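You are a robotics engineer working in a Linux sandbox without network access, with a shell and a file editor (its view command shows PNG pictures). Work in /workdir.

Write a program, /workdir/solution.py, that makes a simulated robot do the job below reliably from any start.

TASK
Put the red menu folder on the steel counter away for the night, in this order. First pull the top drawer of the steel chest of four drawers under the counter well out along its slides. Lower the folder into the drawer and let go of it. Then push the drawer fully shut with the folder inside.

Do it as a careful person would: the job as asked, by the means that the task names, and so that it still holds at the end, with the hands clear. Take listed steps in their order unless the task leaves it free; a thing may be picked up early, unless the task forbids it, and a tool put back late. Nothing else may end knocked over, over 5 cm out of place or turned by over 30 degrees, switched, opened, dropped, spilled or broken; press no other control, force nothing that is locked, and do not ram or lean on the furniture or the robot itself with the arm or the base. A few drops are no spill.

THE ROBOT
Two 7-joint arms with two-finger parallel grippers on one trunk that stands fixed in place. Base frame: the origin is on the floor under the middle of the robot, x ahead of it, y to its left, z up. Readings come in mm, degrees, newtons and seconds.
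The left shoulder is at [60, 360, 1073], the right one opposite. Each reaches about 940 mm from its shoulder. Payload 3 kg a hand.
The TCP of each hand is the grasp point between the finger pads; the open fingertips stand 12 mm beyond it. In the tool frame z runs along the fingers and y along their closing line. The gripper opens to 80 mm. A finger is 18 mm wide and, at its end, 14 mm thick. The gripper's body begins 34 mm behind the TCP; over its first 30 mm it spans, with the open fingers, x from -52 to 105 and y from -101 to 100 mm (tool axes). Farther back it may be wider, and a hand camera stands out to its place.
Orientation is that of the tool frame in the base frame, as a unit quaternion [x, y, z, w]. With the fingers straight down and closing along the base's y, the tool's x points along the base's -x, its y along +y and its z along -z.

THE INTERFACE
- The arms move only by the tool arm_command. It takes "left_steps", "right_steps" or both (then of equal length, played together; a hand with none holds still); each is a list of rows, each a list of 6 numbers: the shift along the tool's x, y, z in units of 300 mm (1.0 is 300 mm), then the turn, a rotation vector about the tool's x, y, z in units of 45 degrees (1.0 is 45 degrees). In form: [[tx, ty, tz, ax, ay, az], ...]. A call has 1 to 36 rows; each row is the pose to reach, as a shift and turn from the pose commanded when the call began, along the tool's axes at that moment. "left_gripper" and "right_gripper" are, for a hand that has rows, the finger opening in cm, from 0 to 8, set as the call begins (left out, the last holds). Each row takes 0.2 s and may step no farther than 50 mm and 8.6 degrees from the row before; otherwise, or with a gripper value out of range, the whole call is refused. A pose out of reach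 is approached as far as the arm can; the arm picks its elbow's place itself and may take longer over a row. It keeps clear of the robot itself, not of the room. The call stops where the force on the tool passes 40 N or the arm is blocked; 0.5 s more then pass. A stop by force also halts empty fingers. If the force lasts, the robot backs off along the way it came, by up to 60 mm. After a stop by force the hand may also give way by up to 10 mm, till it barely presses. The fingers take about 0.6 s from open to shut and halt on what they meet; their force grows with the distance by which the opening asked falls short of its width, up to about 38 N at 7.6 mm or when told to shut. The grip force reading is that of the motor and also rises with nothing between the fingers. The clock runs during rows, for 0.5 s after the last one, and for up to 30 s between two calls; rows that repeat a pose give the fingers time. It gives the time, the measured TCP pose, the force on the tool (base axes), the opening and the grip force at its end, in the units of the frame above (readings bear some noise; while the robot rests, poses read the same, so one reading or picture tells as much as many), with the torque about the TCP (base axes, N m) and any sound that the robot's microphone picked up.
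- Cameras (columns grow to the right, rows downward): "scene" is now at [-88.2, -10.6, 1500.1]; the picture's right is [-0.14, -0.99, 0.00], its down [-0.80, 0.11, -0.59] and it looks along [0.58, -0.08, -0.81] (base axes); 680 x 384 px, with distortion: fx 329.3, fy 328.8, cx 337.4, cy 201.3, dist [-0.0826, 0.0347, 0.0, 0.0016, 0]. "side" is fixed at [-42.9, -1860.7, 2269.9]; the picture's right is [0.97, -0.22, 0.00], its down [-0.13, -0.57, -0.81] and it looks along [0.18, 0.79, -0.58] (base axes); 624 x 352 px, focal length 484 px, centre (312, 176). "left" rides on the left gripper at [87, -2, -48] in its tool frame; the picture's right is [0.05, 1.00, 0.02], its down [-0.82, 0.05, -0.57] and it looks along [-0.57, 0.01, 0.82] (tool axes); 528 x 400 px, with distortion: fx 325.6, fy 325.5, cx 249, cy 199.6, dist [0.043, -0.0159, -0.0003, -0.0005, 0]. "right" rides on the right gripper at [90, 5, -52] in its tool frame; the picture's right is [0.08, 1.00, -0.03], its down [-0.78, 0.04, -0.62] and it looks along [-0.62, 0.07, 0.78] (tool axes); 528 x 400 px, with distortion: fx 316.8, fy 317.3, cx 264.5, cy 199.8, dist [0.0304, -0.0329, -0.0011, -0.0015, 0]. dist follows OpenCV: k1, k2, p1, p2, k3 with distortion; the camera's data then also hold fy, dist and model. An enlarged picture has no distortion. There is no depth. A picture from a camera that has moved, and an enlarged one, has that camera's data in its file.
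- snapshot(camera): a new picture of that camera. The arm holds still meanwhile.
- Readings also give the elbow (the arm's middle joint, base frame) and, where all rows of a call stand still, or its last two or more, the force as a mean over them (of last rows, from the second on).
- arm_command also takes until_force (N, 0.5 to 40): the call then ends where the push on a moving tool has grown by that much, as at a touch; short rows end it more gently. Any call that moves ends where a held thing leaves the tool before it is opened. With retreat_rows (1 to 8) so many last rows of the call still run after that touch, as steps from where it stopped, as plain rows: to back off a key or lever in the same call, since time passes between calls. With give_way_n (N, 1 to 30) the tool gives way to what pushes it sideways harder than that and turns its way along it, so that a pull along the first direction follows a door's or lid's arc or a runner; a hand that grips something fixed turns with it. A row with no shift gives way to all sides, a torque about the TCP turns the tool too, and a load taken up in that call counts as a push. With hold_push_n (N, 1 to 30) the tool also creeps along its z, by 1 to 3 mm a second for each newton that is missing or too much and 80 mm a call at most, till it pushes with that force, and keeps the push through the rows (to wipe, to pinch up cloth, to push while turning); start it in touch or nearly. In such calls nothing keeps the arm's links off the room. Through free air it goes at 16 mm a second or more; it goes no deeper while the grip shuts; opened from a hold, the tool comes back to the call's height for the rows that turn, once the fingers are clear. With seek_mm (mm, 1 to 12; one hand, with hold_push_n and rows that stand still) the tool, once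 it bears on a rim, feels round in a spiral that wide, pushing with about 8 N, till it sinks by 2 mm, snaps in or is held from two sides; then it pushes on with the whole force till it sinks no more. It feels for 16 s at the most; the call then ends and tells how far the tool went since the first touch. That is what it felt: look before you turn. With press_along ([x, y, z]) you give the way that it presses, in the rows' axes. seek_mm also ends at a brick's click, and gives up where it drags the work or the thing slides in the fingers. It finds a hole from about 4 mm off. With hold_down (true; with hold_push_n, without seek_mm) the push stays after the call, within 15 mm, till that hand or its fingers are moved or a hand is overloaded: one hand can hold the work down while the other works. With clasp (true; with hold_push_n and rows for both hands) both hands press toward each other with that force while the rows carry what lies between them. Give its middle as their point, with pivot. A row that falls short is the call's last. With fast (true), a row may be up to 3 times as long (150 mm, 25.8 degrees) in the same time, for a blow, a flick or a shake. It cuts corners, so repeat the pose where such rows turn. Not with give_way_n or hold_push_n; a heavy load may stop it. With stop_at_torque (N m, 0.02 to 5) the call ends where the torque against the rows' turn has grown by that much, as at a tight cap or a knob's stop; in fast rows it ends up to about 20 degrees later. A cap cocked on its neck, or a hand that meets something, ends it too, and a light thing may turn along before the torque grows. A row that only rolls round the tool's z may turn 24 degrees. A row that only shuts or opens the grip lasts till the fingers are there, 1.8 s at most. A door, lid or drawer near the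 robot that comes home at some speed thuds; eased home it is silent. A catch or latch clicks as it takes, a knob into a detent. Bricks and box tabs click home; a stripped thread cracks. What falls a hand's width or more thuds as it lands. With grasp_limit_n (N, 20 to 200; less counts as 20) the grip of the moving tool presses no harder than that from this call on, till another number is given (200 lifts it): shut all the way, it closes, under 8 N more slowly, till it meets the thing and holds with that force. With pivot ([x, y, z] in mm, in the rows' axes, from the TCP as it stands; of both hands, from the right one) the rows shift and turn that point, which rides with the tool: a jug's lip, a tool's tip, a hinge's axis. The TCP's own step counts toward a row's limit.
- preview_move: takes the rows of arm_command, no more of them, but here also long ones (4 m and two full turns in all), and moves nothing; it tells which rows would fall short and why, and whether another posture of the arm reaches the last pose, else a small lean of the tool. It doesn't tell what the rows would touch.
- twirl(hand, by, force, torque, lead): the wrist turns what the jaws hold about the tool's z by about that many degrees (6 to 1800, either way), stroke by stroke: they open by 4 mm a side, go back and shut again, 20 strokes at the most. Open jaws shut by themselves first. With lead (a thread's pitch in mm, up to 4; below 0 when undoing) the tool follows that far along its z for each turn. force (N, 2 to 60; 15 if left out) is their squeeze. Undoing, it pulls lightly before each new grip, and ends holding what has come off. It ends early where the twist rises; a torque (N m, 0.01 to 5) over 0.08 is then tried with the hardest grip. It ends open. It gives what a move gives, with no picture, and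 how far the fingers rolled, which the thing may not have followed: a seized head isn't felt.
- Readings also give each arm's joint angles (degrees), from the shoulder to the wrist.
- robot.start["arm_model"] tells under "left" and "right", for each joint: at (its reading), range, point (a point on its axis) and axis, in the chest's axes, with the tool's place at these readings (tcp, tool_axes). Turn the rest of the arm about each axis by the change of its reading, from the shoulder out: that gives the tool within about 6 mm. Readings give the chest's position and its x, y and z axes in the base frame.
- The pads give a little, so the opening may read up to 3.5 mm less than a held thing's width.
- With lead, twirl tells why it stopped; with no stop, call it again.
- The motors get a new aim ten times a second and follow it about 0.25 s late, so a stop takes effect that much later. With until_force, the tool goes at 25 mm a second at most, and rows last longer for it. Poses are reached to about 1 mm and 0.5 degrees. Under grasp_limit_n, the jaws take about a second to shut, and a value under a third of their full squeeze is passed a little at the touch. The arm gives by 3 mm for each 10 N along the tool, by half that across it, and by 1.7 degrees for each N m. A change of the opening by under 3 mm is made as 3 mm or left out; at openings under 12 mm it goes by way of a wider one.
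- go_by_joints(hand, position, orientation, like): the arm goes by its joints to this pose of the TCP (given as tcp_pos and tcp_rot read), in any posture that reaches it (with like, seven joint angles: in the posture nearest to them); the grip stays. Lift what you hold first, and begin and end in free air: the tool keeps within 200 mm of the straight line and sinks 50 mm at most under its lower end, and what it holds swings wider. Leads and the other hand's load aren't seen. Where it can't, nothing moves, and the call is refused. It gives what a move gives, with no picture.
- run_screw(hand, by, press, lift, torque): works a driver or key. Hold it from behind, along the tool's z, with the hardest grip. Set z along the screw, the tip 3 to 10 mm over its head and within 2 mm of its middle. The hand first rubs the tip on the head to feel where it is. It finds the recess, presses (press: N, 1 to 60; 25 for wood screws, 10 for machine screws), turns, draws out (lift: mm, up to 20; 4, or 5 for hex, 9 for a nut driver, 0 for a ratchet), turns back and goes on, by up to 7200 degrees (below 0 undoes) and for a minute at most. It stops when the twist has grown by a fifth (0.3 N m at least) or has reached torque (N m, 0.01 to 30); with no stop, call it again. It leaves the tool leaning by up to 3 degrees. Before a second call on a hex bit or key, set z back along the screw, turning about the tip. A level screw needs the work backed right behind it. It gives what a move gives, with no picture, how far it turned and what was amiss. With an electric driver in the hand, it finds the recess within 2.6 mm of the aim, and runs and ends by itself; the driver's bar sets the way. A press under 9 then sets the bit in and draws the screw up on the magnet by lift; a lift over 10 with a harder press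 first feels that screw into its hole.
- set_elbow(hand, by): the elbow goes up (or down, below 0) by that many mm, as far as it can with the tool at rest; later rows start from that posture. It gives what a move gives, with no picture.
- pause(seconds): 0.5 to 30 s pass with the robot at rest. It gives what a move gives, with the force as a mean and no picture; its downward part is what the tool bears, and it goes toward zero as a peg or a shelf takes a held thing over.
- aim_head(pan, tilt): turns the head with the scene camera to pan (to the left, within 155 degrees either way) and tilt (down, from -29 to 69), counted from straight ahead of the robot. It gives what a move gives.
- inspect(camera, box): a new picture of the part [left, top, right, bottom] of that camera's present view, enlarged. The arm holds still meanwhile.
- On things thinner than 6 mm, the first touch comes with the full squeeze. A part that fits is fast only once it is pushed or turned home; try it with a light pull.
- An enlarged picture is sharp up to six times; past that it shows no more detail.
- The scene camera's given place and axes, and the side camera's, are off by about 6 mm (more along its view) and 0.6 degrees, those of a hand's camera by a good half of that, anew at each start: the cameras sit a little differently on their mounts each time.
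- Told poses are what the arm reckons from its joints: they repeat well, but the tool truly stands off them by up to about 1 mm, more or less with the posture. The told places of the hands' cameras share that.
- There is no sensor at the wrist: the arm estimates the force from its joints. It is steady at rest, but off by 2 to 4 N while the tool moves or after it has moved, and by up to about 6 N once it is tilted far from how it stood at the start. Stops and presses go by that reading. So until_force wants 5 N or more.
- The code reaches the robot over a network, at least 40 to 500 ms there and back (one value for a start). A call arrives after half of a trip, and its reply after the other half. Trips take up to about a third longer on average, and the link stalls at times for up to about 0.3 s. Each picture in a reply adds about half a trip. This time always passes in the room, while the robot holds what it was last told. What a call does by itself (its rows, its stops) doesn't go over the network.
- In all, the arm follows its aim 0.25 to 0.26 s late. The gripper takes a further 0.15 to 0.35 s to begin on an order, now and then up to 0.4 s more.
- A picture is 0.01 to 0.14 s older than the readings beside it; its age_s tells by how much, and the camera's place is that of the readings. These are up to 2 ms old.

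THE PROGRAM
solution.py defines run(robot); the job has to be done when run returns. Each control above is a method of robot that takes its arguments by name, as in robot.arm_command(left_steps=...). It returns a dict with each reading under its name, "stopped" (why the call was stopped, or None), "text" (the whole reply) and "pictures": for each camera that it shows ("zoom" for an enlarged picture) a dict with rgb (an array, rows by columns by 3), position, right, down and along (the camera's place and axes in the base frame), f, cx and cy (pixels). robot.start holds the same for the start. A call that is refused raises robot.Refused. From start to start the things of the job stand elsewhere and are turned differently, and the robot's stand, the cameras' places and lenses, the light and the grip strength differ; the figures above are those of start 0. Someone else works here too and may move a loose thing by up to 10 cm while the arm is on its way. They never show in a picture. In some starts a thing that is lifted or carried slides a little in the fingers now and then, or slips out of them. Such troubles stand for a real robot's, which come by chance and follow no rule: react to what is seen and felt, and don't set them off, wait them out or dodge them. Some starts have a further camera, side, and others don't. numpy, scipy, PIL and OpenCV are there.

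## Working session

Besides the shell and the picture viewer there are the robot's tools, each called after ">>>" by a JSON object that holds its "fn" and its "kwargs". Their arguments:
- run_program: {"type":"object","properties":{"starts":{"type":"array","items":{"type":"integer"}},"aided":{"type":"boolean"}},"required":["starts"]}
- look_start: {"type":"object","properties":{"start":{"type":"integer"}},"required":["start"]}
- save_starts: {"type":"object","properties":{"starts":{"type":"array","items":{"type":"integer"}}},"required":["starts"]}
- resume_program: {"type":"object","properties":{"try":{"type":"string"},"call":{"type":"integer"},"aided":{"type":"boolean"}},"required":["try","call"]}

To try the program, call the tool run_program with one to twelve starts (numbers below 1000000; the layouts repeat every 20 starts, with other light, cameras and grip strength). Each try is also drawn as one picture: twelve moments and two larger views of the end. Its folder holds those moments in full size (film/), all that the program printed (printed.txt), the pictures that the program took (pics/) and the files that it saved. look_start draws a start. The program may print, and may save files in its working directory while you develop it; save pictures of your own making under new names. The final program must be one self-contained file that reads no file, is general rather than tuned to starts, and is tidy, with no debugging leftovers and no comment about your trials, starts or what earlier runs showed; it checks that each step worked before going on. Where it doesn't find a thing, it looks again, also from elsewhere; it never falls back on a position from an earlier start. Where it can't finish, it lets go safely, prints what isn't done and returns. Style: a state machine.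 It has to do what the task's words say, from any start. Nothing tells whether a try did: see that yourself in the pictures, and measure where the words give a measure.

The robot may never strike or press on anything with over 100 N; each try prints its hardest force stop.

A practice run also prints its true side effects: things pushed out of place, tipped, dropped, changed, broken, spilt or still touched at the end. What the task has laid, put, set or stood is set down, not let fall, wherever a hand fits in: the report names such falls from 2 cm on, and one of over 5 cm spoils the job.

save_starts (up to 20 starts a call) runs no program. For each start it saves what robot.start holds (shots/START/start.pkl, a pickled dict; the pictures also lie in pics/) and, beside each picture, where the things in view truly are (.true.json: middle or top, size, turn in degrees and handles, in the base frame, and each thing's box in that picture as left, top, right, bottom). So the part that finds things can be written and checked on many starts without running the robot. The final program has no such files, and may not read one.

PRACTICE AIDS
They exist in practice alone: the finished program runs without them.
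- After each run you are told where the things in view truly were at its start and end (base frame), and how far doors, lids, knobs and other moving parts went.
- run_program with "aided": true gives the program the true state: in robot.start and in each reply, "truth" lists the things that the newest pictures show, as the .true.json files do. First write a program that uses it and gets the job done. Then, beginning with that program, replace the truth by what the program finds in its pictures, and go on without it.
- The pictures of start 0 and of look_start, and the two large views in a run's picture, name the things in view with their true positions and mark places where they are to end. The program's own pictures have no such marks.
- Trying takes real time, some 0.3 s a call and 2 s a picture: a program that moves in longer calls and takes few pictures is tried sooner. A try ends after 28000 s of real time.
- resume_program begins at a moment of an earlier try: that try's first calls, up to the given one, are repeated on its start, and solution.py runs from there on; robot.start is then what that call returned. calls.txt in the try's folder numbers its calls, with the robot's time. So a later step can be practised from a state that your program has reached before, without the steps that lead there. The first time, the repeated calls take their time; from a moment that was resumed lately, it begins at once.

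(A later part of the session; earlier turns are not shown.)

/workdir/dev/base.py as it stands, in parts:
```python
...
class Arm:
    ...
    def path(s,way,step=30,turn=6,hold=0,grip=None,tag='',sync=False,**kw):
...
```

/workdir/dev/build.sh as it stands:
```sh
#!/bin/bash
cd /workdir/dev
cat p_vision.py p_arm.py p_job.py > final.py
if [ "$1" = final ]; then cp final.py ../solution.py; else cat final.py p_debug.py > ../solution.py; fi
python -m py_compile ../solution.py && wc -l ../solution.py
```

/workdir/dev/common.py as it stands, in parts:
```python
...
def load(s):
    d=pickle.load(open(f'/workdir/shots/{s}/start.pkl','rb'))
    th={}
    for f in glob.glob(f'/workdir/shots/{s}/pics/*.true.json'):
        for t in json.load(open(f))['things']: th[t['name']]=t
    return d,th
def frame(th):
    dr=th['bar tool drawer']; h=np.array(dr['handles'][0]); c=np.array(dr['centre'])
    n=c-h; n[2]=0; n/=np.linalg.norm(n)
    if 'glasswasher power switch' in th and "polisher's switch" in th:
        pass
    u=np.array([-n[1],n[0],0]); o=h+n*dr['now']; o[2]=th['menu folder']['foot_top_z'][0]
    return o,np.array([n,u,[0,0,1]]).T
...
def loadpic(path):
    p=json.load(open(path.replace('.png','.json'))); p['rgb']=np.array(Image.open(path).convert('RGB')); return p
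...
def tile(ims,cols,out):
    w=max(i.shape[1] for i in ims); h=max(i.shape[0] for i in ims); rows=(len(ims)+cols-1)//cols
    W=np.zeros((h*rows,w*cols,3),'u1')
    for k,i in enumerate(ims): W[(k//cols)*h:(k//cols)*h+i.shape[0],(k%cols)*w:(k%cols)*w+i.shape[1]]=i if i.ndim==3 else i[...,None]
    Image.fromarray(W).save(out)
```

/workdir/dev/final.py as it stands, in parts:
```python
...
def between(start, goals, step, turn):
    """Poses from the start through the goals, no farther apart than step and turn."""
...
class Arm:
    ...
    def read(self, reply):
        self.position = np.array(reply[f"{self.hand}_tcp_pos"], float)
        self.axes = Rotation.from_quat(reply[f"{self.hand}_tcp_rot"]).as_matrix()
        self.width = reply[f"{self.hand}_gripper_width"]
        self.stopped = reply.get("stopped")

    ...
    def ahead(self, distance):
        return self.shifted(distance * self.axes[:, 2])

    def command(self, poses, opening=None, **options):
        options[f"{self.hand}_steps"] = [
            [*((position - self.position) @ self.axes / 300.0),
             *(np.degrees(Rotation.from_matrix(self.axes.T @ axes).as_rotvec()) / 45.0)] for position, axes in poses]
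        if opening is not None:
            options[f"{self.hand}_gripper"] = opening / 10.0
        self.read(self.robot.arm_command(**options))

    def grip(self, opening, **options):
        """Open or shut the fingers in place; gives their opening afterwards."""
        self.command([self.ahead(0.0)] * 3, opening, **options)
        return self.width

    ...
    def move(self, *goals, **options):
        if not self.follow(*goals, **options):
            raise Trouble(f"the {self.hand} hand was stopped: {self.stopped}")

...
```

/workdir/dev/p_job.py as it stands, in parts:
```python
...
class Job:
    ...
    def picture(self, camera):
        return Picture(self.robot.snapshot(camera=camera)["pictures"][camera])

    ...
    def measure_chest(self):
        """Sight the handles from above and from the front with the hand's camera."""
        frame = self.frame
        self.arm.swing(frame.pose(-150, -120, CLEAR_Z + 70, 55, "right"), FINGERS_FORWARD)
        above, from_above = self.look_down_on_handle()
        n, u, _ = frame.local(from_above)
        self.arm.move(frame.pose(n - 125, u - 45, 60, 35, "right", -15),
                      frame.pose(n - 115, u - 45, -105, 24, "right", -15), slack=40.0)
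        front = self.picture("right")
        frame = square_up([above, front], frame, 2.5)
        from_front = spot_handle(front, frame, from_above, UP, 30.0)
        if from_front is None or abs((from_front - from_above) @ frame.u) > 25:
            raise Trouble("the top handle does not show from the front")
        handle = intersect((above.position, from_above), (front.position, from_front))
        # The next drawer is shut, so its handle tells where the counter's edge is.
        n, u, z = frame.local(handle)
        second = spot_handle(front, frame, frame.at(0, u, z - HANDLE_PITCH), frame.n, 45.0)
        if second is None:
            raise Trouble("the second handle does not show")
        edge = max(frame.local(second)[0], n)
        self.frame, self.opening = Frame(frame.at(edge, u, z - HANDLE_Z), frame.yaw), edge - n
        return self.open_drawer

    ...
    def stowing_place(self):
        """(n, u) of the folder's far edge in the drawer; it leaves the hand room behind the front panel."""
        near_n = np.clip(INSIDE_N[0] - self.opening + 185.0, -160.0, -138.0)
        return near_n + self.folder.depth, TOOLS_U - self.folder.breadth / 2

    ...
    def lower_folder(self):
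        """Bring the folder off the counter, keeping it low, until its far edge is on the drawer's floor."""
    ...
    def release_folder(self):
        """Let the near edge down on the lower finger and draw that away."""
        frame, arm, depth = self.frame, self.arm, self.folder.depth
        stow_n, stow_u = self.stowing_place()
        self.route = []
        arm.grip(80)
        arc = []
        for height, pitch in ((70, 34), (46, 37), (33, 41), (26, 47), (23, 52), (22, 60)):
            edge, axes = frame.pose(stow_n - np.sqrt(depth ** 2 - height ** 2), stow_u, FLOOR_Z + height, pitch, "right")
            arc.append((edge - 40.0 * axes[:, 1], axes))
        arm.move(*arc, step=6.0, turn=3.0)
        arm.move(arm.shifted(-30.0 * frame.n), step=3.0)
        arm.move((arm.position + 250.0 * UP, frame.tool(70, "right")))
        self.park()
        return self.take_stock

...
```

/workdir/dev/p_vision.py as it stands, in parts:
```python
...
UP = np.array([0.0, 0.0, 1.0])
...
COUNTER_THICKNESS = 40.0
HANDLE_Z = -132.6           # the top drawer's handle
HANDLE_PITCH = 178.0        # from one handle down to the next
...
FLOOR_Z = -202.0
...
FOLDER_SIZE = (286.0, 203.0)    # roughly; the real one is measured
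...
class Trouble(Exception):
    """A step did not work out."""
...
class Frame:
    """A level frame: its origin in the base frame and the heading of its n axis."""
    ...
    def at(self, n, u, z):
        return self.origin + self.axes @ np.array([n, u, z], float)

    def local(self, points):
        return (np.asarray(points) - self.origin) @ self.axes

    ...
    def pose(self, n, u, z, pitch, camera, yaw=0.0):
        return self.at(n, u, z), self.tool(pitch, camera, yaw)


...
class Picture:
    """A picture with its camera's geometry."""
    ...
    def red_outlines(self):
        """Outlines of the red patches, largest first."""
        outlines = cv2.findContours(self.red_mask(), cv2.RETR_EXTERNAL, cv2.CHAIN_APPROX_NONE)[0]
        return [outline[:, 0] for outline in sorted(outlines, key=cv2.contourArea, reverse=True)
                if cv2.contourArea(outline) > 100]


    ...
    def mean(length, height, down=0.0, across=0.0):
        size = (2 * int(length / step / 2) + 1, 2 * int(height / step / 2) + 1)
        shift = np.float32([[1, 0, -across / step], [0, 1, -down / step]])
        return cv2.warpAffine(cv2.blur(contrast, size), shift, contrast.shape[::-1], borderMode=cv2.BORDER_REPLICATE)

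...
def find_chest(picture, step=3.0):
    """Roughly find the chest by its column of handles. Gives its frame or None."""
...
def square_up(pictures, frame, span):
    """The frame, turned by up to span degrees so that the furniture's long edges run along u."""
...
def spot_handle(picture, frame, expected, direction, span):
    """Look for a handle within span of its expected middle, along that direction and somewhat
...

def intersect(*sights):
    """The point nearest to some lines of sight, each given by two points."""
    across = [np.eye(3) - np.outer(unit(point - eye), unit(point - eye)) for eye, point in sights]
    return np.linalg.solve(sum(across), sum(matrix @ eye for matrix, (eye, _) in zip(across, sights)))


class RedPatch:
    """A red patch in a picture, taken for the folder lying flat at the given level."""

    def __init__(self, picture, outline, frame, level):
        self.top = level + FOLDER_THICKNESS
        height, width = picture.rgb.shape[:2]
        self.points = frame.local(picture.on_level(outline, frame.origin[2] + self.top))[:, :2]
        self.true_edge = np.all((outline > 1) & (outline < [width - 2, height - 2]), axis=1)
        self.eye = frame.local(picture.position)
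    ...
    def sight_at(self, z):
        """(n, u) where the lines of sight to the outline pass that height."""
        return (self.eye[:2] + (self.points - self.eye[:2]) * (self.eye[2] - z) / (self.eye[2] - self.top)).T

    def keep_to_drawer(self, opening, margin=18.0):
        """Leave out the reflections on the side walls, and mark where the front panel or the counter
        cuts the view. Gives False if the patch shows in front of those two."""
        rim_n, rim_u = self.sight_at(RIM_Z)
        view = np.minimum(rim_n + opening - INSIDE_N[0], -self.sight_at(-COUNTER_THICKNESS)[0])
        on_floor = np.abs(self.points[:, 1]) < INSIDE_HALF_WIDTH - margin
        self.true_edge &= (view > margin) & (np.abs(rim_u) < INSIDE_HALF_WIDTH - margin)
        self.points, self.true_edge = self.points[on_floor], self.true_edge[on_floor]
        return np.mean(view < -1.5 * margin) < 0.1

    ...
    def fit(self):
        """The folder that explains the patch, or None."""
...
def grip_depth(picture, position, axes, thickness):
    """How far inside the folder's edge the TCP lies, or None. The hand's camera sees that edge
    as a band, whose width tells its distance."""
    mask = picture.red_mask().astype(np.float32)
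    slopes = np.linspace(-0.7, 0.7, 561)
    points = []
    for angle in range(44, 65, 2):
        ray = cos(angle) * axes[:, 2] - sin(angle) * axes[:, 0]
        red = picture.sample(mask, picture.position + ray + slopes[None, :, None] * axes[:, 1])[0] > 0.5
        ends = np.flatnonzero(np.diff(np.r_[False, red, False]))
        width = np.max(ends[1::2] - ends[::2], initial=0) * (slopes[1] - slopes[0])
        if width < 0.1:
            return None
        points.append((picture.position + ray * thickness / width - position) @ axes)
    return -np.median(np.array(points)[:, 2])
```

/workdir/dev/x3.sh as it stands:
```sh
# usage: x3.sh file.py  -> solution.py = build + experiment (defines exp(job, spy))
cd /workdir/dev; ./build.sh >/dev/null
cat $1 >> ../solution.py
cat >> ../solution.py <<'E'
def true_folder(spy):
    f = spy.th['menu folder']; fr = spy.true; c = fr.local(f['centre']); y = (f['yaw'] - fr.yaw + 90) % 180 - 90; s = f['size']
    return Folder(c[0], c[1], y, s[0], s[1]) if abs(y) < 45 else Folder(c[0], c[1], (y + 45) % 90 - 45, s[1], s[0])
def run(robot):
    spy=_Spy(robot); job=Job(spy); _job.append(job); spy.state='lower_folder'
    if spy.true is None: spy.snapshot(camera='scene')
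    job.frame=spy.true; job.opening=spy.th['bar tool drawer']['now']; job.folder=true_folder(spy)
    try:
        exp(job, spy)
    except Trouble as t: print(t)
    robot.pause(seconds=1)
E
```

View /tmp/t.png

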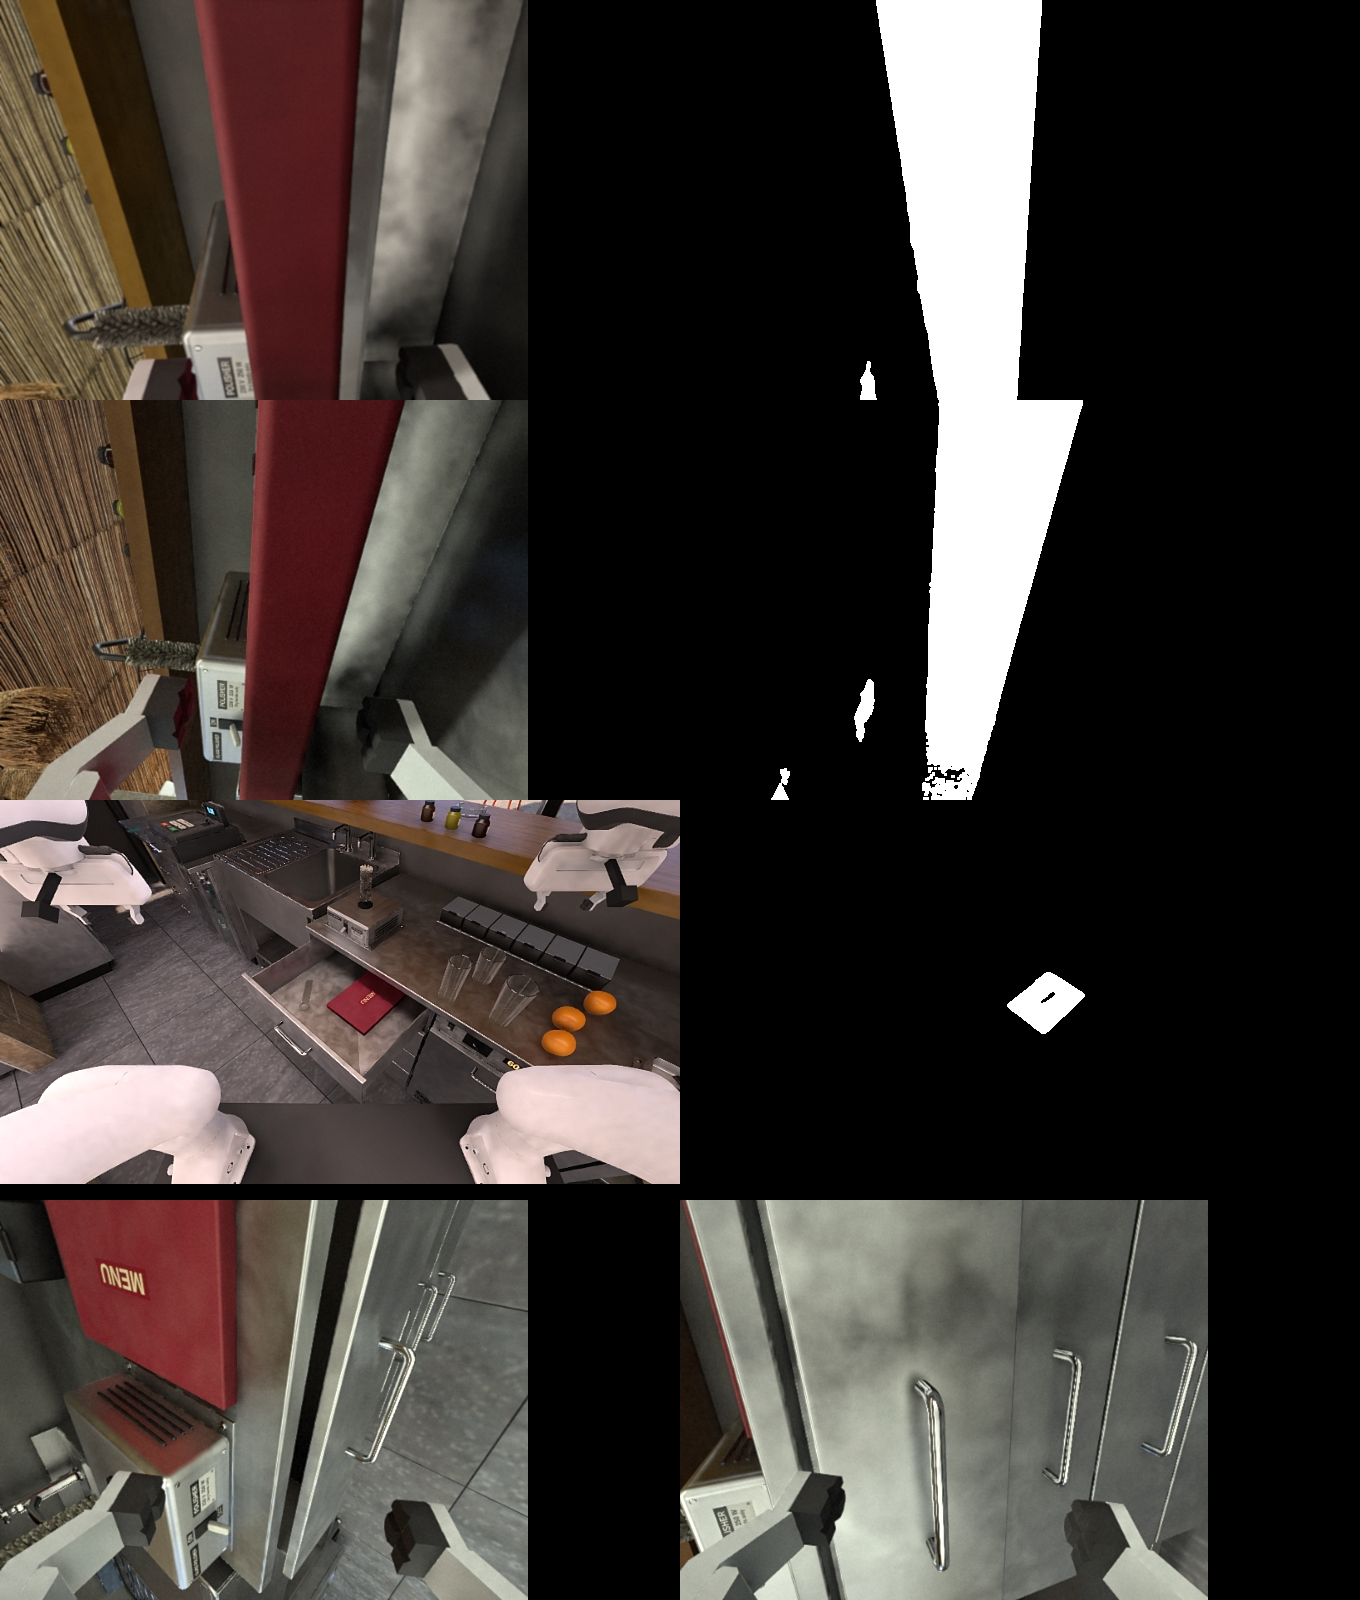

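```bash
cd /workdir/runs; for d in 037_start{2,3,9,15,23,43} 038_start{35,49,5,7,10,11}; do echo $d $(grep -B1 -A1 "STATE lower_folder" $d/log.txt | grep -o "F \[[^]]*\] w [0-9.]* g [0-9.]*\|in tool [^]]*\]" | tr '\n' ' '); done; cat > /tmp/off.py <<'E'
import sys,re,glob,json
sys.path.insert(0,'/workdir/dev')
from common import loadpic,tile
exec(open('/workdir/dev/p_vision.py').read())
np.set_printoptions(precision=1,suppress=True,linewidth=200)
def offframe(d):
    pics=sorted(glob.glob(d+'/pics/*_right.png'))
    sc=Picture(loadpic(sorted(glob.glob(d+'/pics/*_scene.png'))[1]))
    fr=square_up([sc],find_chest(sc),5.0)
    above,front=[Picture(loadpic(p)) for p in pics[1:3]]
    fa=spot_handle(above,fr,fr.at(-55,0,HANDLE_Z),fr.n,100.)
    fr=square_up([above,front],fr,2.5)
    ff=spot_handle(front,fr,fa,UP,30.)
    h=intersect((above.position,fa),(front.position,ff)); n,u,z=fr.local(h)
    second=spot_handle(front,fr,fr.at(0,u,z-HANDLE_PITCH),fr.n,45.)
    return Frame(fr.at(max(fr.local(second)[0],n),u,z-HANDLE_Z),fr.yaw)
E
cat > /tmp/a.py <<'E'
exec(open('/tmp/off.py').read())
d='/workdir/runs/038_start49'; fr=offframe(d)
P=Picture(loadpic(d+'/pics/080_scene.png'))
pa=RedPatch(P,P.red_outlines()[0],fr,FLOOR_Z); print(pa.area/np.prod(FOLDER_SIZE),len(pa.points))
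print(pa.keep_to_drawer(346),pa.true_edge.sum(),pa.fit())
print(np.c_[pa.points,pa.true_edge,-pa.sight_at(-COUNTER_THICKNESS)[0],-pa.sight_at(0)[0]][::8])
E
python /tmp/a.py; grep "=> frame" 038_start*/log.txt | grep -v None | cut -c1-100
```

```text
037_start2 F [-0.3 0.6 -1.5] w 20.4 g 30.1 in tool [ -0. 0. 112.]
037_start3 F [-1.9 -0.6 -2.6] w 21.3 g 43.6 in tool [ 4. 0. 71.]
037_start9 F [-1.1 -0.4 -2.3] w 21.8 g 22.9 in tool [ 1. 0. 106.]
037_start15 F [-0.8 -0.4 -3.1] w 21.4 g 37.0 in tool [ -1. 1. 109.]
037_start23 F [-0.8 1. -1.3] w 21.1 g 24.4 in tool [-2. 0. 68.]
037_start43 F [-0.6 -0.1 -3.5] w 21.2 g 36.8 in tool [-2. -0. 71.]
038_start35 F [-0.5 -0.8 2.6] w 21.4 g 28.0 in tool [ 3. -1. 115.] F [ 1.8 -0.7 -2. ] w 21.4 g 28.0 in tool [ 4. 1. 116.]
038_start49 F [-0.2 2.3 -2.2] w 21.8 g 45.2 in tool [ -4. 1. 113.] F [ 0. 1.3 -2. ] w 21.8 g 44.9 in tool [ -3. 0. 113.]
038_start5 F [-1.1 2.7 -2.9] w 21.2 g 25.3 in tool [ -5. 0. 106.] F [-0.4 0.8 -3.3] w 21.2 g 24.7 in tool [ -5. 0. 107.]
038_start7 F [-1.3 0.1 5.6] w 21.2 g 28.0 in tool [ 4. -0. 111.] F [0.6 1.3 1.1] w 0.0 g 20.6 in tool [ 3. 165. 193.]
038_start10 F [-4.4 1.7 -5.2] w 21.6 g 36.0 in tool [ -1. -1. 113.] F [-0.9 0.9 -6.1] w 21.6 g 36.0 in tool [ -1. -0. 113.]
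038_start11 F [-1.5 0.7 -0.3] w 21.1 g 30.0 in tool [ -1. -0. 107.] F [-0.1 -0.3 -3.2] w 21.1 g 29.6 in tool [ -2. -0. 107.]
0.9632452317004009 159
True 108 Folder(n=np.float64(25.229576061939596), u=np.float64(-41.60933741197623), yaw=np.float64(0.37538912546758657), depth=np.float64(285.9999987199642), breadth=np.float64(199.64628423875251))
[[ 127.6   62.3    0.   -15.7   16.1]
 [  75.1   63.2    1.    27.9   57.1]
 [  23.3   56.9    1.    70.8   97.5]
 [ -24.9   57.9    1.   110.8  135.2]
 [ -71.3   58.9    1.   149.3  171.4]
 [-119.5   56.     1.   189.3  209.1]
 [-127.8   12.5    1.   196.2  215.6]
 [-127.   -31.6    1.   195.5  215. ]
 [-126.3  -74.     1.   194.9  214.4]
 [-128.9 -118.     1.   197.1  216.5]
 [-118.5 -148.7    1.   188.4  208.3]
 [ -74.3 -150.3    1.   151.8  173.8]
 [ -24.7 -148.9    1.   110.6  135. ]
 [  23.5 -150.6    1.    70.7   97.4]
 [  77.9 -149.2    1.    25.5   54.9]
 [ 132.4 -144.7    0.   -19.7   12.3]
 [ 139.7 -102.8    0.   -25.7    6.7]
 [ 139.5  -59.8    0.   -25.6    6.8]
 [ 144.2  -11.4    0.   -29.5    3.1]
 [ 139.3   30.8    0.   -25.4    6.9]]
038_start10/log.txt:  => frame err [ 0.  -3.3  0.8] yaw err 0.18 opening 0.0
038_start10/log.txt:  => frame err [ 0.  -3.3  0.3] yaw err 0.18 opening 400.7362018692106
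038_start11/log.txt:  => frame err [  0.  -16.    1.2] yaw err 0.01 opening 38.426132972109976
038_start11/log.txt:  => frame err [  0.  -16.    1.3] yaw err 0.01 opening 399.8915743560739
038_start12/log.txt:  => frame err [  4.3 -19.1  -3.3] yaw err 0.19 opening 61.577121392293975
038_start12/log.txt:  => frame err [  4.3 -19.1   0.6] yaw err 0.19 opening 400.31809442982495
038_start35/log.txt:  => frame err [ 0.5 -6.   3.8] yaw err -0.48 opening 0.0
038_start35/log.txt:  => frame err [ 0.5 -6.   0.2] yaw err -0.48 opening 400.4175038116314
038_start49/log.txt:  => frame err [-6.8 -5.6  2.4] yaw err 0.11 opening 59.07413385277203
038_start49/log.txt:  => frame err [-6.8 -5.6  1.6] yaw err 0.11 opening 350.21230511616426
038_start5/log.txt:  => frame err [-0.7 -0.1 -2. ] yaw err 0.00 opening 53.98816415656692
038_start5/log.txt:  => frame err [-0.7 -0.1  0. ] yaw err 0.00 opening 400.8061539892082
038_start7/log.txt:  => frame err [ 5.6 -7.1  3.7] yaw err -0.42 opening 96.92010072552705
038_start7/log.txt:  => frame err [ 5.6 -7.1 -0.4] yaw err -0.42 opening 401.02292601549004
038_start8/log.txt:  => frame err [ 1.8 -5.5  2.8] yaw err -0.04 opening 0.0
038_start8/log.txt:  => frame err [ 1.8 -5.5 -0.5] yaw err -0.04 opening 400.3204121658011
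```

```bash
cd /workdir/runs; cat > /tmp/a.py <<'E'
exec(open('/tmp/off.py').read())
import common
seen=set()
for d in sorted(glob.glob('/workdir/runs/0*_start*'))[::-1]:
    s=int(d.split('start')[1])
    if s in seen or s>=40: continue
    pics=sorted(glob.glob(d+'/pics/*_right.png'))
    scs=sorted(glob.glob(d+'/pics/*_scene.png'))
    if len(pics)<3 or len(scs)<2 or int(pics[2].split('/')[-1][:3])>14: continue
    seen.add(s)
    o,A=common.frame(common.load(s)[1]); T=Frame(o,np.degrees(np.arctan2(A[1,0],A[0,0]))); op=common.load(s)[1]['bar tool drawer']['now']
    sc=Picture(loadpic(scs[1]))
    fr=square_up([sc],find_chest(sc),5.0); f0=fr
    above,front=[Picture(loadpic(p)) for p in pics[1:3]]
    fa=spot_handle(above,fr,fr.at(-55,0,HANDLE_Z),fr.n,100.)
    fr=square_up([above,front],fr,2.5)
    ff=spot_handle(front,fr,fa,UP,30.)
    if ff is None: print(s,'none'); continue
    h=intersect((above.position,fa),(front.position,ff))
    nrm=np.cross(fr.u,fa-above.position); h2=front.position+(ff-front.position)*((fa-front.position)@nrm)/((ff-front.position)@nrm)
    h3=spot_handle(front,fr,h2,UP,10.)
    n,u,z=fr.local(h2)
    second=spot_handle(front,fr,fr.at(0,u,z-HANDLE_PITCH),fr.n,45.)
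    e=lambda p:T.local(p)-[-op,0,HANDLE_Z]
    print(s,'%3.0f'%op,'scene',T.local(f0.origin),'above',e(fa),'old',e(h),'new',e(h2),'again',e(h3),'second',T.local(second)[:2])
E
python /tmp/a.py
```

```text
8   0 scene [-5.9  3.1  6. ] above [ 0.  -3.9  6. ] old [ 1.8 -5.5  3.4] new [ 1.2 -9.1  2.6] again [ 1.2 -9.1  2.6] second [ 2.  -3.1]
7  96 scene [-9.2 12.1 -7. ] above [ 6.2  0.8 -7. ] old [ 5.2 -6.4  3.3] new [ 5.1 -6.9  3.2] again [ 5.1 -6.9  3.2] second [ 5.7 -4.6]
5  54 scene [ -0.6 -10.2   4. ] above [-1.4 -4.7  4. ] old [-0.3 -0.2 -2.4] new [-0.3 -0.  -2.3] again [-0.3 -0.  -2.3] second [-0.7  2. ]
35   0 scene [-4.7 -9.   3. ] above [ 0.3 -4.   3. ] old [ 0.5 -6.   3.4] new [ 0.2 -8.   3. ] again [ 0.2 -8.   3. ] second [-3.7 -4.9]
12  56 scene [3.3 9.8 5. ] above [  1.4 -33.2   5. ] old [ -1.1 -19.6  -4.7] new [ 2.8 -6.  -4.5] again [ 2.8 -6.  -4.5] second [5.3 0.2]
11  35 scene [  2.  -13.7   3. ] above [ -1.8 -23.    3. ] old [ -3.3 -16.    0.8] new [-1.6 -8.8  1.9] again [-1.6 -8.8  1.9] second [-1.  -3.8]
10   0 scene [ 2.  -6.8 -5. ] above [ 1.9  0.2 -5. ] old [ 0.  -3.3  0.4] new [ 0.  -3.   0.5] again [ 0.  -2.   0.5] second [-1. -1.]
9  61 scene [17.6 30.6  2. ] above [  2.9 -24.5   2. ] old [  0.4 -17.5   0.2] new [ 3.  -8.4  1. ] again [ 3.  -8.4  1. ] second [ 3.6 -7.3]
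3  32 scene [-0.4 -4.6  0. ] above [ 2.6  7.9 -0. ] old [2.  2.  4.1] new [ 1.7 -0.7  3.2] again [ 1.7 -0.7  3.2] second [-2.4 -3.7]
23  32 scene [-3.4  1.5  0. ] above [ 0.4 -8.2  0. ] old [ 1.3 -5.9 -3.3] new [ 1.3 -5.7 -3.3] again [ 1.3 -5.7 -3.3] second [  3.7 -11.6]
2   0 scene [ 1.3 12.  -3. ] above [ 2.4 -0.  -3. ] old [ 0.9 -6.   2.9] new [ 0.5 -8.2  2.5] again [ 0.5 -7.2  2.5] second [ 0.3 -3.2]
15   0 scene [-10.5   6.1   3. ] above [-1.5  3.2  3. ] old [0.3 1.  0.6] new [-0.2 -3.  -0.3] again [-0.2 -3.  -0.3] second [1.5 3. ]
6  30 scene [  7.5  -9.6 -10. ] above [  4.2   9.3 -10. ] old [ 2.1 -1.2  1.2] new [ 1.8 -3.2  0.6] again [ 1.8 -3.2  0.6] second [0.5 1.7]
22   0 scene [13.1  5.7 -3. ] above [ 2.2 -0.4 -3. ] old [ 1.9 -4.9 -0.2] new [ 1.4 -7.8 -0.8] again [ 1.4 -7.8 -0.8] second [1.1 6.2]
17  77 scene [ 7.  17.6  4. ] above [-1.  -2.7  4. ] old [-0.  -3.6  1.6] new [-0.8 -6.5  0.9] again [-0.8 -6.5  0.9] second [ 1.1 -4.3]
29  61 scene [-14.9   3.    2. ] above [  5.5 -11.5   2. ] old [ 5.7 -7.3 -1.6] new [ 6.2 -5.  -1.2] again [ 6.2 -5.  -1.2] second [ 7.1 -6.9]
20  27 scene [17.5 -0.2  0. ] above [ 0.5 11.   0. ] old [1.2 6.2 0.4] new [ 0.7  2.1 -1.1] again [ 0.7  2.1 -1.1] second [1.5 1.2]
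4  77 scene [ 1.3  5.2 10. ] above [ 4.3 -6.8 10. ] old [ 5.7 -3.9  2.2] new [ 5.2 -6.2  1.7] again [ 5.2 -6.2  1.7] second [ 5.3 -6.2]
1   0 scene [-0.8  2.2 -9. ] above [-1.8  3.2 -9. ] old [-2.9 -4.2 -3.6] new [-3.3 -7.8 -4.6] again [-3.3 -7.8 -4.6] second [-1.8 -0.8]
0  27 scene [-7.6 12.7  0. ] above [-0.8  4.7  0. ] old [ 5.4  3.9 -7.1] new [ 3.7  2.2 -5.9] again [ 3.7  1.2 -5.9] second [0.4 0.3]
```

```bash
cd /workdir/dev && python - <<'E'
v=open('p_vision.py').read()
v=v.replace('''        return np.mean(view < -1.5 * margin) < 0.1''','''        return np.mean(view < -3.0 * margin) < 0.1''')
v=v.replace('''    for angle in range(44, 65, 2):''','''    for angle in range(38, 61, 2):''')
v=v.replace('''        if width < 0.1:
            return None
        points.append((picture.position + ray * thickness / width - position) @ axes)
    return -np.median(np.array(points)[:, 2])''','''        if width > 0.1:
            depths.append((position - picture.position - ray * thickness / width) @ axes[:, 2])
    return np.median(depths) if len(depths) >= 6 else None''').replace('''    points = []
    for angle''','''    depths = []
    for angle''')
a=v.index('def intersect('); b=v.index('class RedPatch')
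v=v[:a]+v[b:]
open('p_vision.py','w').write(v)
j=open('p_job.py').read()
j=j.replace('''abs((from_front - from_above) @ frame.u) > 25''','''abs((from_front - from_above) @ frame.u) > 50''')
j=j.replace('''        handle = intersect((above.position, from_above), (front.position, from_front))
''','''        normal, sight = np.cross(frame.u, from_above - above.position), from_front - front.position
        handle = front.position + sight * ((from_above - front.position) @ normal) / (sight @ normal)
''')
open('p_job.py','w').write(j)
o=open('/tmp/off.py').read()
o=o.replace("h=intersect((above.position,fa),(front.position,ff));","nrm=np.cross(fr.u,fa-above.position); h=front.position+(ff-front.position)*((fa-front.position)@nrm)/((ff-front.position)@nrm);")
open('/tmp/off.py','w').write(o); open('/workdir/dev/off.py','w').write(o)
E
sed -n 60,75p ../runs/038_start10/calls.txt | cut -c1-150; sed -n 50,60p ../runs/038_start7/calls.txt | cut -c1-150
```

```text
60 129.2 s go_by_joints
61 129.5 s snapshot
62 133.3 s go_by_joints
63 135.3 s arm_command
64 138.5 s arm_command
65 140.5 s arm_command
66 143.7 s arm_command
67 145.5 s arm_command
68 147.6 s arm_command
69 150.1 s go_by_joints
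70 152.8 s arm_command
71 155.0 s arm_command
72 157.0 s arm_command
73 160.8 s arm_command
74 165.7 s arm_command
75 167.7 s arm_command
50 108.7 s arm_command
51 111.4 s arm_command
52 113.6 s arm_command
53 117.2 s arm_command
54 119.8 s arm_command
55 122.6 s arm_command
56 125.5 s go_by_joints
57 128.9 s arm_command
58 131.0 s arm_command
59 133.1 s arm_command
60 136.8 s arm_command
```

```bash
cd /workdir/dev; grep -h -B1 "=> folder" ../runs/038_start{10,11,5,35,49,7}/log.txt | grep -o "size.*" | paste - - ; cat > /tmp/e.py <<'E'
def exp(job, spy):
    frame, arm, depth = job.frame, job.arm, 282.
    job.folder = replace(job.folder, depth=depth)
    stow_n, stow_u = job.stowing_place(); stow_u=-47
    arm.grip(80)
    for height, pitch in ((70, 34), (46, 37), (33, 41), (26, 47), (23, 52), (22.5,56),(22, 60)):
        edge, axes = frame.pose(stow_n - np.sqrt(depth ** 2 - height ** 2), stow_u, FLOOR_Z + height, pitch, "right")
        arm.move((edge - 40.0 * axes[:, 1], axes), step=6.0, turn=3.0)
        spy.snapshot(camera='right')
E
./x3.sh /tmp/e.py
```

```text
size [282.0, 208.0, 22.0] drawer 400.2	size 282.2 206.6
size [282.0, 208.0, 22.0] drawer 400.2	size 281.1 206.1
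size [279.0, 208.0, 21.0] drawer 399.4	size 276.4 204.6
size [279.0, 208.0, 21.0] drawer 399.4	size 286.0 204.7
size [279.0, 208.0, 21.0] drawer 399.4	size 276.4 204.6
size [281.0, 194.0, 21.0] drawer 401.1	size 274.8 188.6
size [281.0, 194.0, 21.0] drawer 401.1	size 274.6 188.6
size [284.0, 209.0, 21.0] drawer 399.2	size 289.2 212.0
size [284.0, 209.0, 21.0] drawer 399.2	size 286.0 212.4
size [279.0, 206.0, 22.0] drawer 356.8	size 283.1 208.0
size [279.0, 206.0, 22.0] drawer 356.8	size 282.8 207.7
size [290.0, 204.0, 21.0] drawer 394.9	size 287.0 200.9
size [290.0, 204.0, 21.0] drawer 394.9	size 287.2 200.8
```

>>> {"fn": "resume_program", "kwargs": {"try": "038_start10", "call": 54, "aided": true}}

```text
start 10: the program ran to its end; ended at 131 s after 16 calls; force stops 0; side effects: none; picture: runs/039_start10/film.png
truly, at the start (base frame, mm): bar tool drawer middle [839.0, -158.0, 709.0], slid to 0.0 (shut 0.0, open 484.0); menu folder middle [721.0, -271.0, 876.0], turned -47.0 degrees; highball glass middle [515.0, -314.0, 938.0], turned 154.0 degrees; polisher's switch middle [794.0, 57.0, 908.0], turned to -0.0 degrees (shut 0.0, open 50.0); polishing brush middle [888.0, -27.0, 1039.0], turned to 0.0 degrees (shut 0.0, open 360.0); beer glass middle [471.0, -515.0, 940.0], turned 142.0 degrees; glasswasher power switch middle [447.0, -314.0, 772.0], turned to 50.0 degrees (shut 0.0, open 50.0); tumbler middle [603.0, -560.0, 918.0], turned 84.0 degrees; lid of the cherry well middle [865.0, -491.0, 928.0], turned to -0.0 degrees (shut 0.0, open 95.0); lid of the olive well middle [932.0, -416.0, 928.0], turned to -0.0 degrees (shut 0.0, open 95.0); lid of the onion well middle [799.0, -565.0, 928.0], turned to -0.0 degrees (shut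 0.0, open 95.0); glasswasher programme dial middle [385.0, -392.0, 765.0], turned to -0.0 degrees (shut 0.0, open 90.0); onion middle [826.0, -577.0, 880.0], turned 10.0 degrees; lid of the caper berry well middle [732.0, -639.0, 928.0], turned to -0.0 degrees (shut 0.0, open 95.0); garnish caddy middle [770.0, -607.0, 895.0], turned -132.0 degrees
truly, at the end (base frame, mm): bar tool drawer middle [542.0, 110.0, 709.0], slid to 400.2 (shut 0.0, open 484.0); menu folder middle [636.0, -38.0, 673.0], turned -42.0 degrees; bar tool drawer top [626.0, 34.0, 662.0], turned -132.0 degrees; bottle opener middle [673.0, 288.0, 664.0], turned -124.0 degrees; polisher's switch middle [794.0, 57.0, 908.0], turned to -0.0 degrees (shut 0.0, open 50.0); glasswasher power switch middle [447.0, -314.0, 772.0], turned to 50.0 degrees (shut 0.0, open 50.0); coaster drawer middle [839.0, -158.0, 530.0], slid to 0.0 (shut 0.0, open 484.0); highball glass middle [515.0, -314.0, 938.0], turned 154.0 degrees
truly, parts that move: bar tool drawer slides from 0 (shut) to 484 (open) mm: 0 at the start, 0 to 400.5 on the way, 400.2 at the end; polisher's switch turns from 0 (shut) to 50 (open) degrees: -0 at the start, -0 to -0 on the way, -0 at the end; polishing brush turns from 0 (shut) to 360 (open) degrees: 0 at the start, 0 to 0 on the way, 0 at the end; glasswasher power switch turns from 0 (shut) to 50 (open) degrees: 50 at the start, 50 to 50 on the way, 50 at the end; lid of the cherry well turns from 0 (shut) to 95 (open) degrees: -0 at the start, -0 to -0 on the way, -0 at the end; lid of the olive well turns from 0 (shut) to 95 (open) degrees: -0 at the start, -0 to -0 on the way, -0 at the end; lid of the onion well turns from 0 (shut) to 95 (open) degrees: -0 at the start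, -0 to -0 on the way, -0 at the end; glasswasher programme dial turns from 0 (shut) to 90 (open) degrees: -0 at the start, -0 to -0 on the way, -0 at the end
```

```bash
cd /workdir/runs; d=$(ls -d 0* | tail -1); echo $d; cut -c1-250 $d/log.txt; ls $d/pics/*.png; cd ../dev; python - <<E
from common import *
tile([cv2.resize(loadpic(p)['rgb'],None,fx=.7,fy=.7) for p in sorted(glob.glob('/workdir/runs/$d/pics/*right.png'))[-6:]],3,'/tmp/t.png')
E
```

```text
039_start10
    1 t115 R  3 [-121.4  -46.8  -64.7] pitch 26 F [-2.5  0.4 -5.5] w 79.6 g 0.3 q [ 25  55  36  97 -92  92  56] {'right_gripper': 8.0}   | in tool [ -0.  16. 140.] tilt 21 foot -203 D400.1
    2 t117 R  6 [-126.3  -47.5  -99. ] pitch 34 F [-3.3  0.  -6.5] w 79.6 g 0.5 q [ 23  58  37  96 -91  86  56]    | in tool [ -1. -18. 132.] tilt 14 foot -203 D400.1
    3 snapshot {'camera': 'right'}  folder [  -6.8  -47.2 -157.6] yaw -0 tilt 14 size [282.0, 208.0, 22.0] drawer 400.1
    4 t120 R  5 [-129.4  -46.7 -124. ] pitch 37 F [-3.2  0.9 -5.6] w 79.6 g 0.5 q [ 22  60  36  96 -91  82  57]    | in tool [ -0. -36. 124.] tilt 9 foot -203 D400.1
    5 snapshot {'camera': 'right'}  folder [  -8.9  -46.3 -169.6] yaw -0 tilt 9 size [282.0, 208.0, 22.0] drawer 400.1
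    6 t122 R  3 [-129.1  -46.7 -138.8] pitch 41 F [-3.9 -0.5 -5.6] w 79.6 g 0.8 q [ 20  62  38  95 -92  79  56]    | in tool [ -0. -50. 116.] tilt 6 foot -203 D400.1
    7 snapshot {'camera': 'right'}  folder [  -8.9  -46.3 -176.6] yaw -0 tilt 6 size [282.0, 208.0, 22.0] drawer 400.1
    8 t123 R  3 [-126.6  -46.6 -149.1] pitch 47 F [-1.7 -1.5 -4.5] w 79.6 g 0.3 q [ 16  62  39  96 -90  75  54]    | in tool [ -0. -65. 105.] tilt 4 foot -203 D400.1
    9 snapshot {'camera': 'right'}  folder [  -7.4  -46.4 -181.6] yaw -0 tilt 4 size [282.0, 208.0, 22.0] drawer 400.1
   10 t125 R  2 [-125.1  -47.7 -153.6] pitch 52 F [-1.5 -0.3 -3.9] w 79.6 g 0.0 q [ 13  62  40  97 -89  70  53]    | in tool [ -1. -71. 103.] tilt 0 foot -203 D400.2
   11 snapshot {'camera': 'right'}  folder [  -6.   -46.5 -191.6] yaw -0 tilt 0 size [282.0, 208.0, 22.0] drawer 400.2
   12 t127 R  2 [-122.9  -46.6 -157.7] pitch 56 F [-1.2  0.5 -2.4] w 79.6 g 0.0 q [ 11  63  41  96 -88  68  50]    | in tool [  0. -78.  93.] tilt 0 foot -203 D400.2
   13 snapshot {'camera': 'right'}  folder [  -6.   -46.5 -191.6] yaw -0 tilt 0 size [282.0, 208.0, 22.0] drawer 400.2
   14 t128 R  2 [-121.3  -47.2 -159.9] pitch 60 F [-0.7  1.  -1.2] w 79.6 g 0.0 q [  9  63  42  97 -86  64  49]    | in tool [ -0. -84.  85.] tilt 0 foot -203 D400.2
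   15 snapshot {'camera': 'right'}  folder [  -6.   -46.5 -191.6] yaw -0 tilt 0 size [282.0, 208.0, 22.0] drawer 400.2
039_start10/pics/076_right.png
039_start10/pics/079_right.png
039_start10/pics/081_right.png
039_start10/pics/083_right.png
039_start10/pics/085_right.png
039_start10/pics/088_right.png
039_start10/pics/090_right.png
```

```bash
cd /workdir/dev; python - <<'E'
j=open('p_job.py').read()
old=j[j.index("        for height, pitch in ((70, 34)"):j.index("        arm.move((arm.position + 250.0 * UP")]
new='''        for height, pitch, back in ((70, 34, 0), (46, 37, 0), (33, 41, 0), (26, 47, 1), (24, 51, 6)):
            n = stow_n - np.sqrt(depth ** 2 - height ** 2) - back
            edge, axes = frame.pose(n, stow_u, FLOOR_Z + height, pitch, "right")
            arc.append((edge - 40.0 * axes[:, 1], axes))
        arm.move(*arc, (arc[-1][0] - 25.0 * frame.n, arc[-1][1]), step=5.0, turn=2.5)
'''
j=j.replace(old,new)
open('p_job.py','w').write(j)
E
cat > /tmp/e.py <<'E'
def exp(job, spy):
    arm=job.arm; job.thickness=arm.width; job.grip_depth=31.
    job.route=[arm.ahead(0.)]
    def carry(*goals):
        poses=between((arm.position,arm.axes),goals,30.,5.5)
        for k in range(0,len(poses),2):
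            arm.command(poses[k:k+2])
            if arm.stopped: raise Trouble('lost')
    job.carry=carry
    job.lower_folder()
E
./x3.sh /tmp/e.py
```

```text
(no output)
```

>>> {"fn": "resume_program", "kwargs": {"try": "038_start7", "call": 44, "aided": true}}

```text
start 7: the program ran to its end; ended at 107 s after 8 calls; force stops 0; side effects: menu folder was dropped, not set down; menu folder was let fall 5 cm into its place; picture: runs/040_start7/film.png
truly, at the start (base frame, mm): bar tool drawer middle [840.0, 24.0, 711.0], slid to 96.5 (shut 0.0, open 484.0); menu folder middle [857.0, -83.0, 878.0], turned 4.0 degrees; highball glass middle [797.0, -340.0, 940.0], turned -115.0 degrees; glasswasher power switch middle [756.0, -356.0, 774.0], turned to 50.0 degrees (shut 0.0, open 50.0); polisher's switch middle [757.0, 152.0, 910.0], turned to -0.0 degrees (shut 0.0, open 50.0); beer glass middle [879.0, -484.0, 942.0], turned 113.0 degrees; tumbler middle [945.0, -374.0, 920.0], turned 122.0 degrees; polishing brush middle [882.0, 154.0, 1041.0], turned to 0.0 degrees (shut 0.0, open 360.0); glasswasher programme dial middle [763.0, -456.0, 767.0], turned to -0.0 degrees (shut 0.0, open 90.0)
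truly, at the end (base frame, mm): bar tool drawer middle [538.0, 18.0, 711.0], slid to 398.2 (shut 0.0, open 484.0); menu folder middle [549.0, 96.0, 677.0], turned -32.0 degrees; bar tool drawer top [651.0, 20.0, 665.0], turned -89.0 degrees; polisher's switch middle [757.0, 152.0, 910.0], turned to -0.0 degrees (shut 0.0, open 50.0); polishing brush middle [882.0, 154.0, 1041.0], turned to 0.0 degrees (shut 0.0, open 360.0); bottle opener middle [554.0, 230.0, 666.0], turned -89.0 degrees; highball glass middle [797.0, -340.0, 940.0], turned -115.0 degrees
truly, parts that move: bar tool drawer slides from 0 (shut) to 484 (open) mm: 96.5 at the start, 94 to 398.9 on the way, 398.2 at the end; glasswasher power switch turns from 0 (shut) to 50 (open) degrees: 50 at the start, 50 to 50 on the way, 50 at the end; polisher's switch turns from 0 (shut) to 50 (open) degrees: -0 at the start, -0 to -0 on the way, -0 at the end; polishing brush turns from 0 (shut) to 360 (open) degrees: 0 at the start, 0 to 0 on the way, 0 at the end; glasswasher programme dial turns from 0 (shut) to 90 (open) degrees: -0 at the start, -0 to -0 on the way, -0 at the end; coaster drawer slides from 0 (shut) to 484 (open) mm: 0 at the start, 0 to 0 on the way, 0 at the end; lid of the olive well turns from 0 (shut) to 95 (open) degrees: -0 at the start, -0 to -0 on the way, -0 at the end; lid of the cherry well turns from 0 (shut) to 95 (open) degrees: -0 at the start, -0 to -0 on the way, -0 at the end
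lost
```

```bash
cd /workdir/runs; d=$(ls -d 0* | tail -1); echo $d; cut -c1-290 $d/log.txt
```

```text
040_start7
STATE lower_folder
    1 t97 R  2 [ -51.3 -113.8   37. ] pitch 4 F [ 1.4  0.7 -0.1] w 21.2 g 28.0 q [  24   29    7  126 -150   65   75]    | in tool [  4.   0. 111.] tilt 4 foot 9 D394.9
    2 t98 R  2 [ -95.3 -119.8   69.3] pitch 10 F [ 0.5 -0.8  0.1] w 21.2 g 27.8 q [  23   18    8  134 -146   56   72]    | in tool [  4.   0. 111.] tilt 10 foot 13 D394.9
    3 t100 R  2 [-134.2 -119.8  101.6] pitch 18 F [-1.4 -0.5 -1.4] w 21.2 g 27.9 q [  23    7    9  138 -138   43   65]    | in tool [  5.   0. 111.] tilt 18 foot 10 D394.9
    4 t101 R  2 [-166.2 -122.1  134. ] pitch 26 F [-0.1 -0.6 -0.3] w 21.2 g 28.0 q [  22   -2    8  141 -128   31   55]    | in tool [  4.   0. 111.] tilt 26 foot 12 D394.9
    5 t102 R  2 [-195.  -102.7  159. ] pitch 32 F [-0.6 -0.6 -1.4] w 21.2 g 28.6 q [  22   -7   10  142 -108   26   38]    | in tool [  4.   0. 111.] tilt 33 foot 11 D394.9
    6 t104 R  2 [-213.7  -62.1  176.5] pitch 37 F [-0.1  0.4 -1.9] w 21.2 g 27.8 q [ 25  -8  12 141 -88  26  23]    | in tool [  4.  -0. 110.] tilt 38 foot 12 D394.9
    7 t105 R  2 [-216.7  -41.7  157.2] pitch 42 F [-1.  -0.9  1.2] w 0.0 g 20.9 q [ 26  -4  13 139 -81  28  19]  row 2 (right hand): the held thing left the tool; the commanded pose is no ['heard: thud'] | in tool [-163.  140.  208.] tilt 70 foot -198 D398.9
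```

```bash
cd /workdir/dev; ./build.sh
```

```text
972 ../solution.py
```

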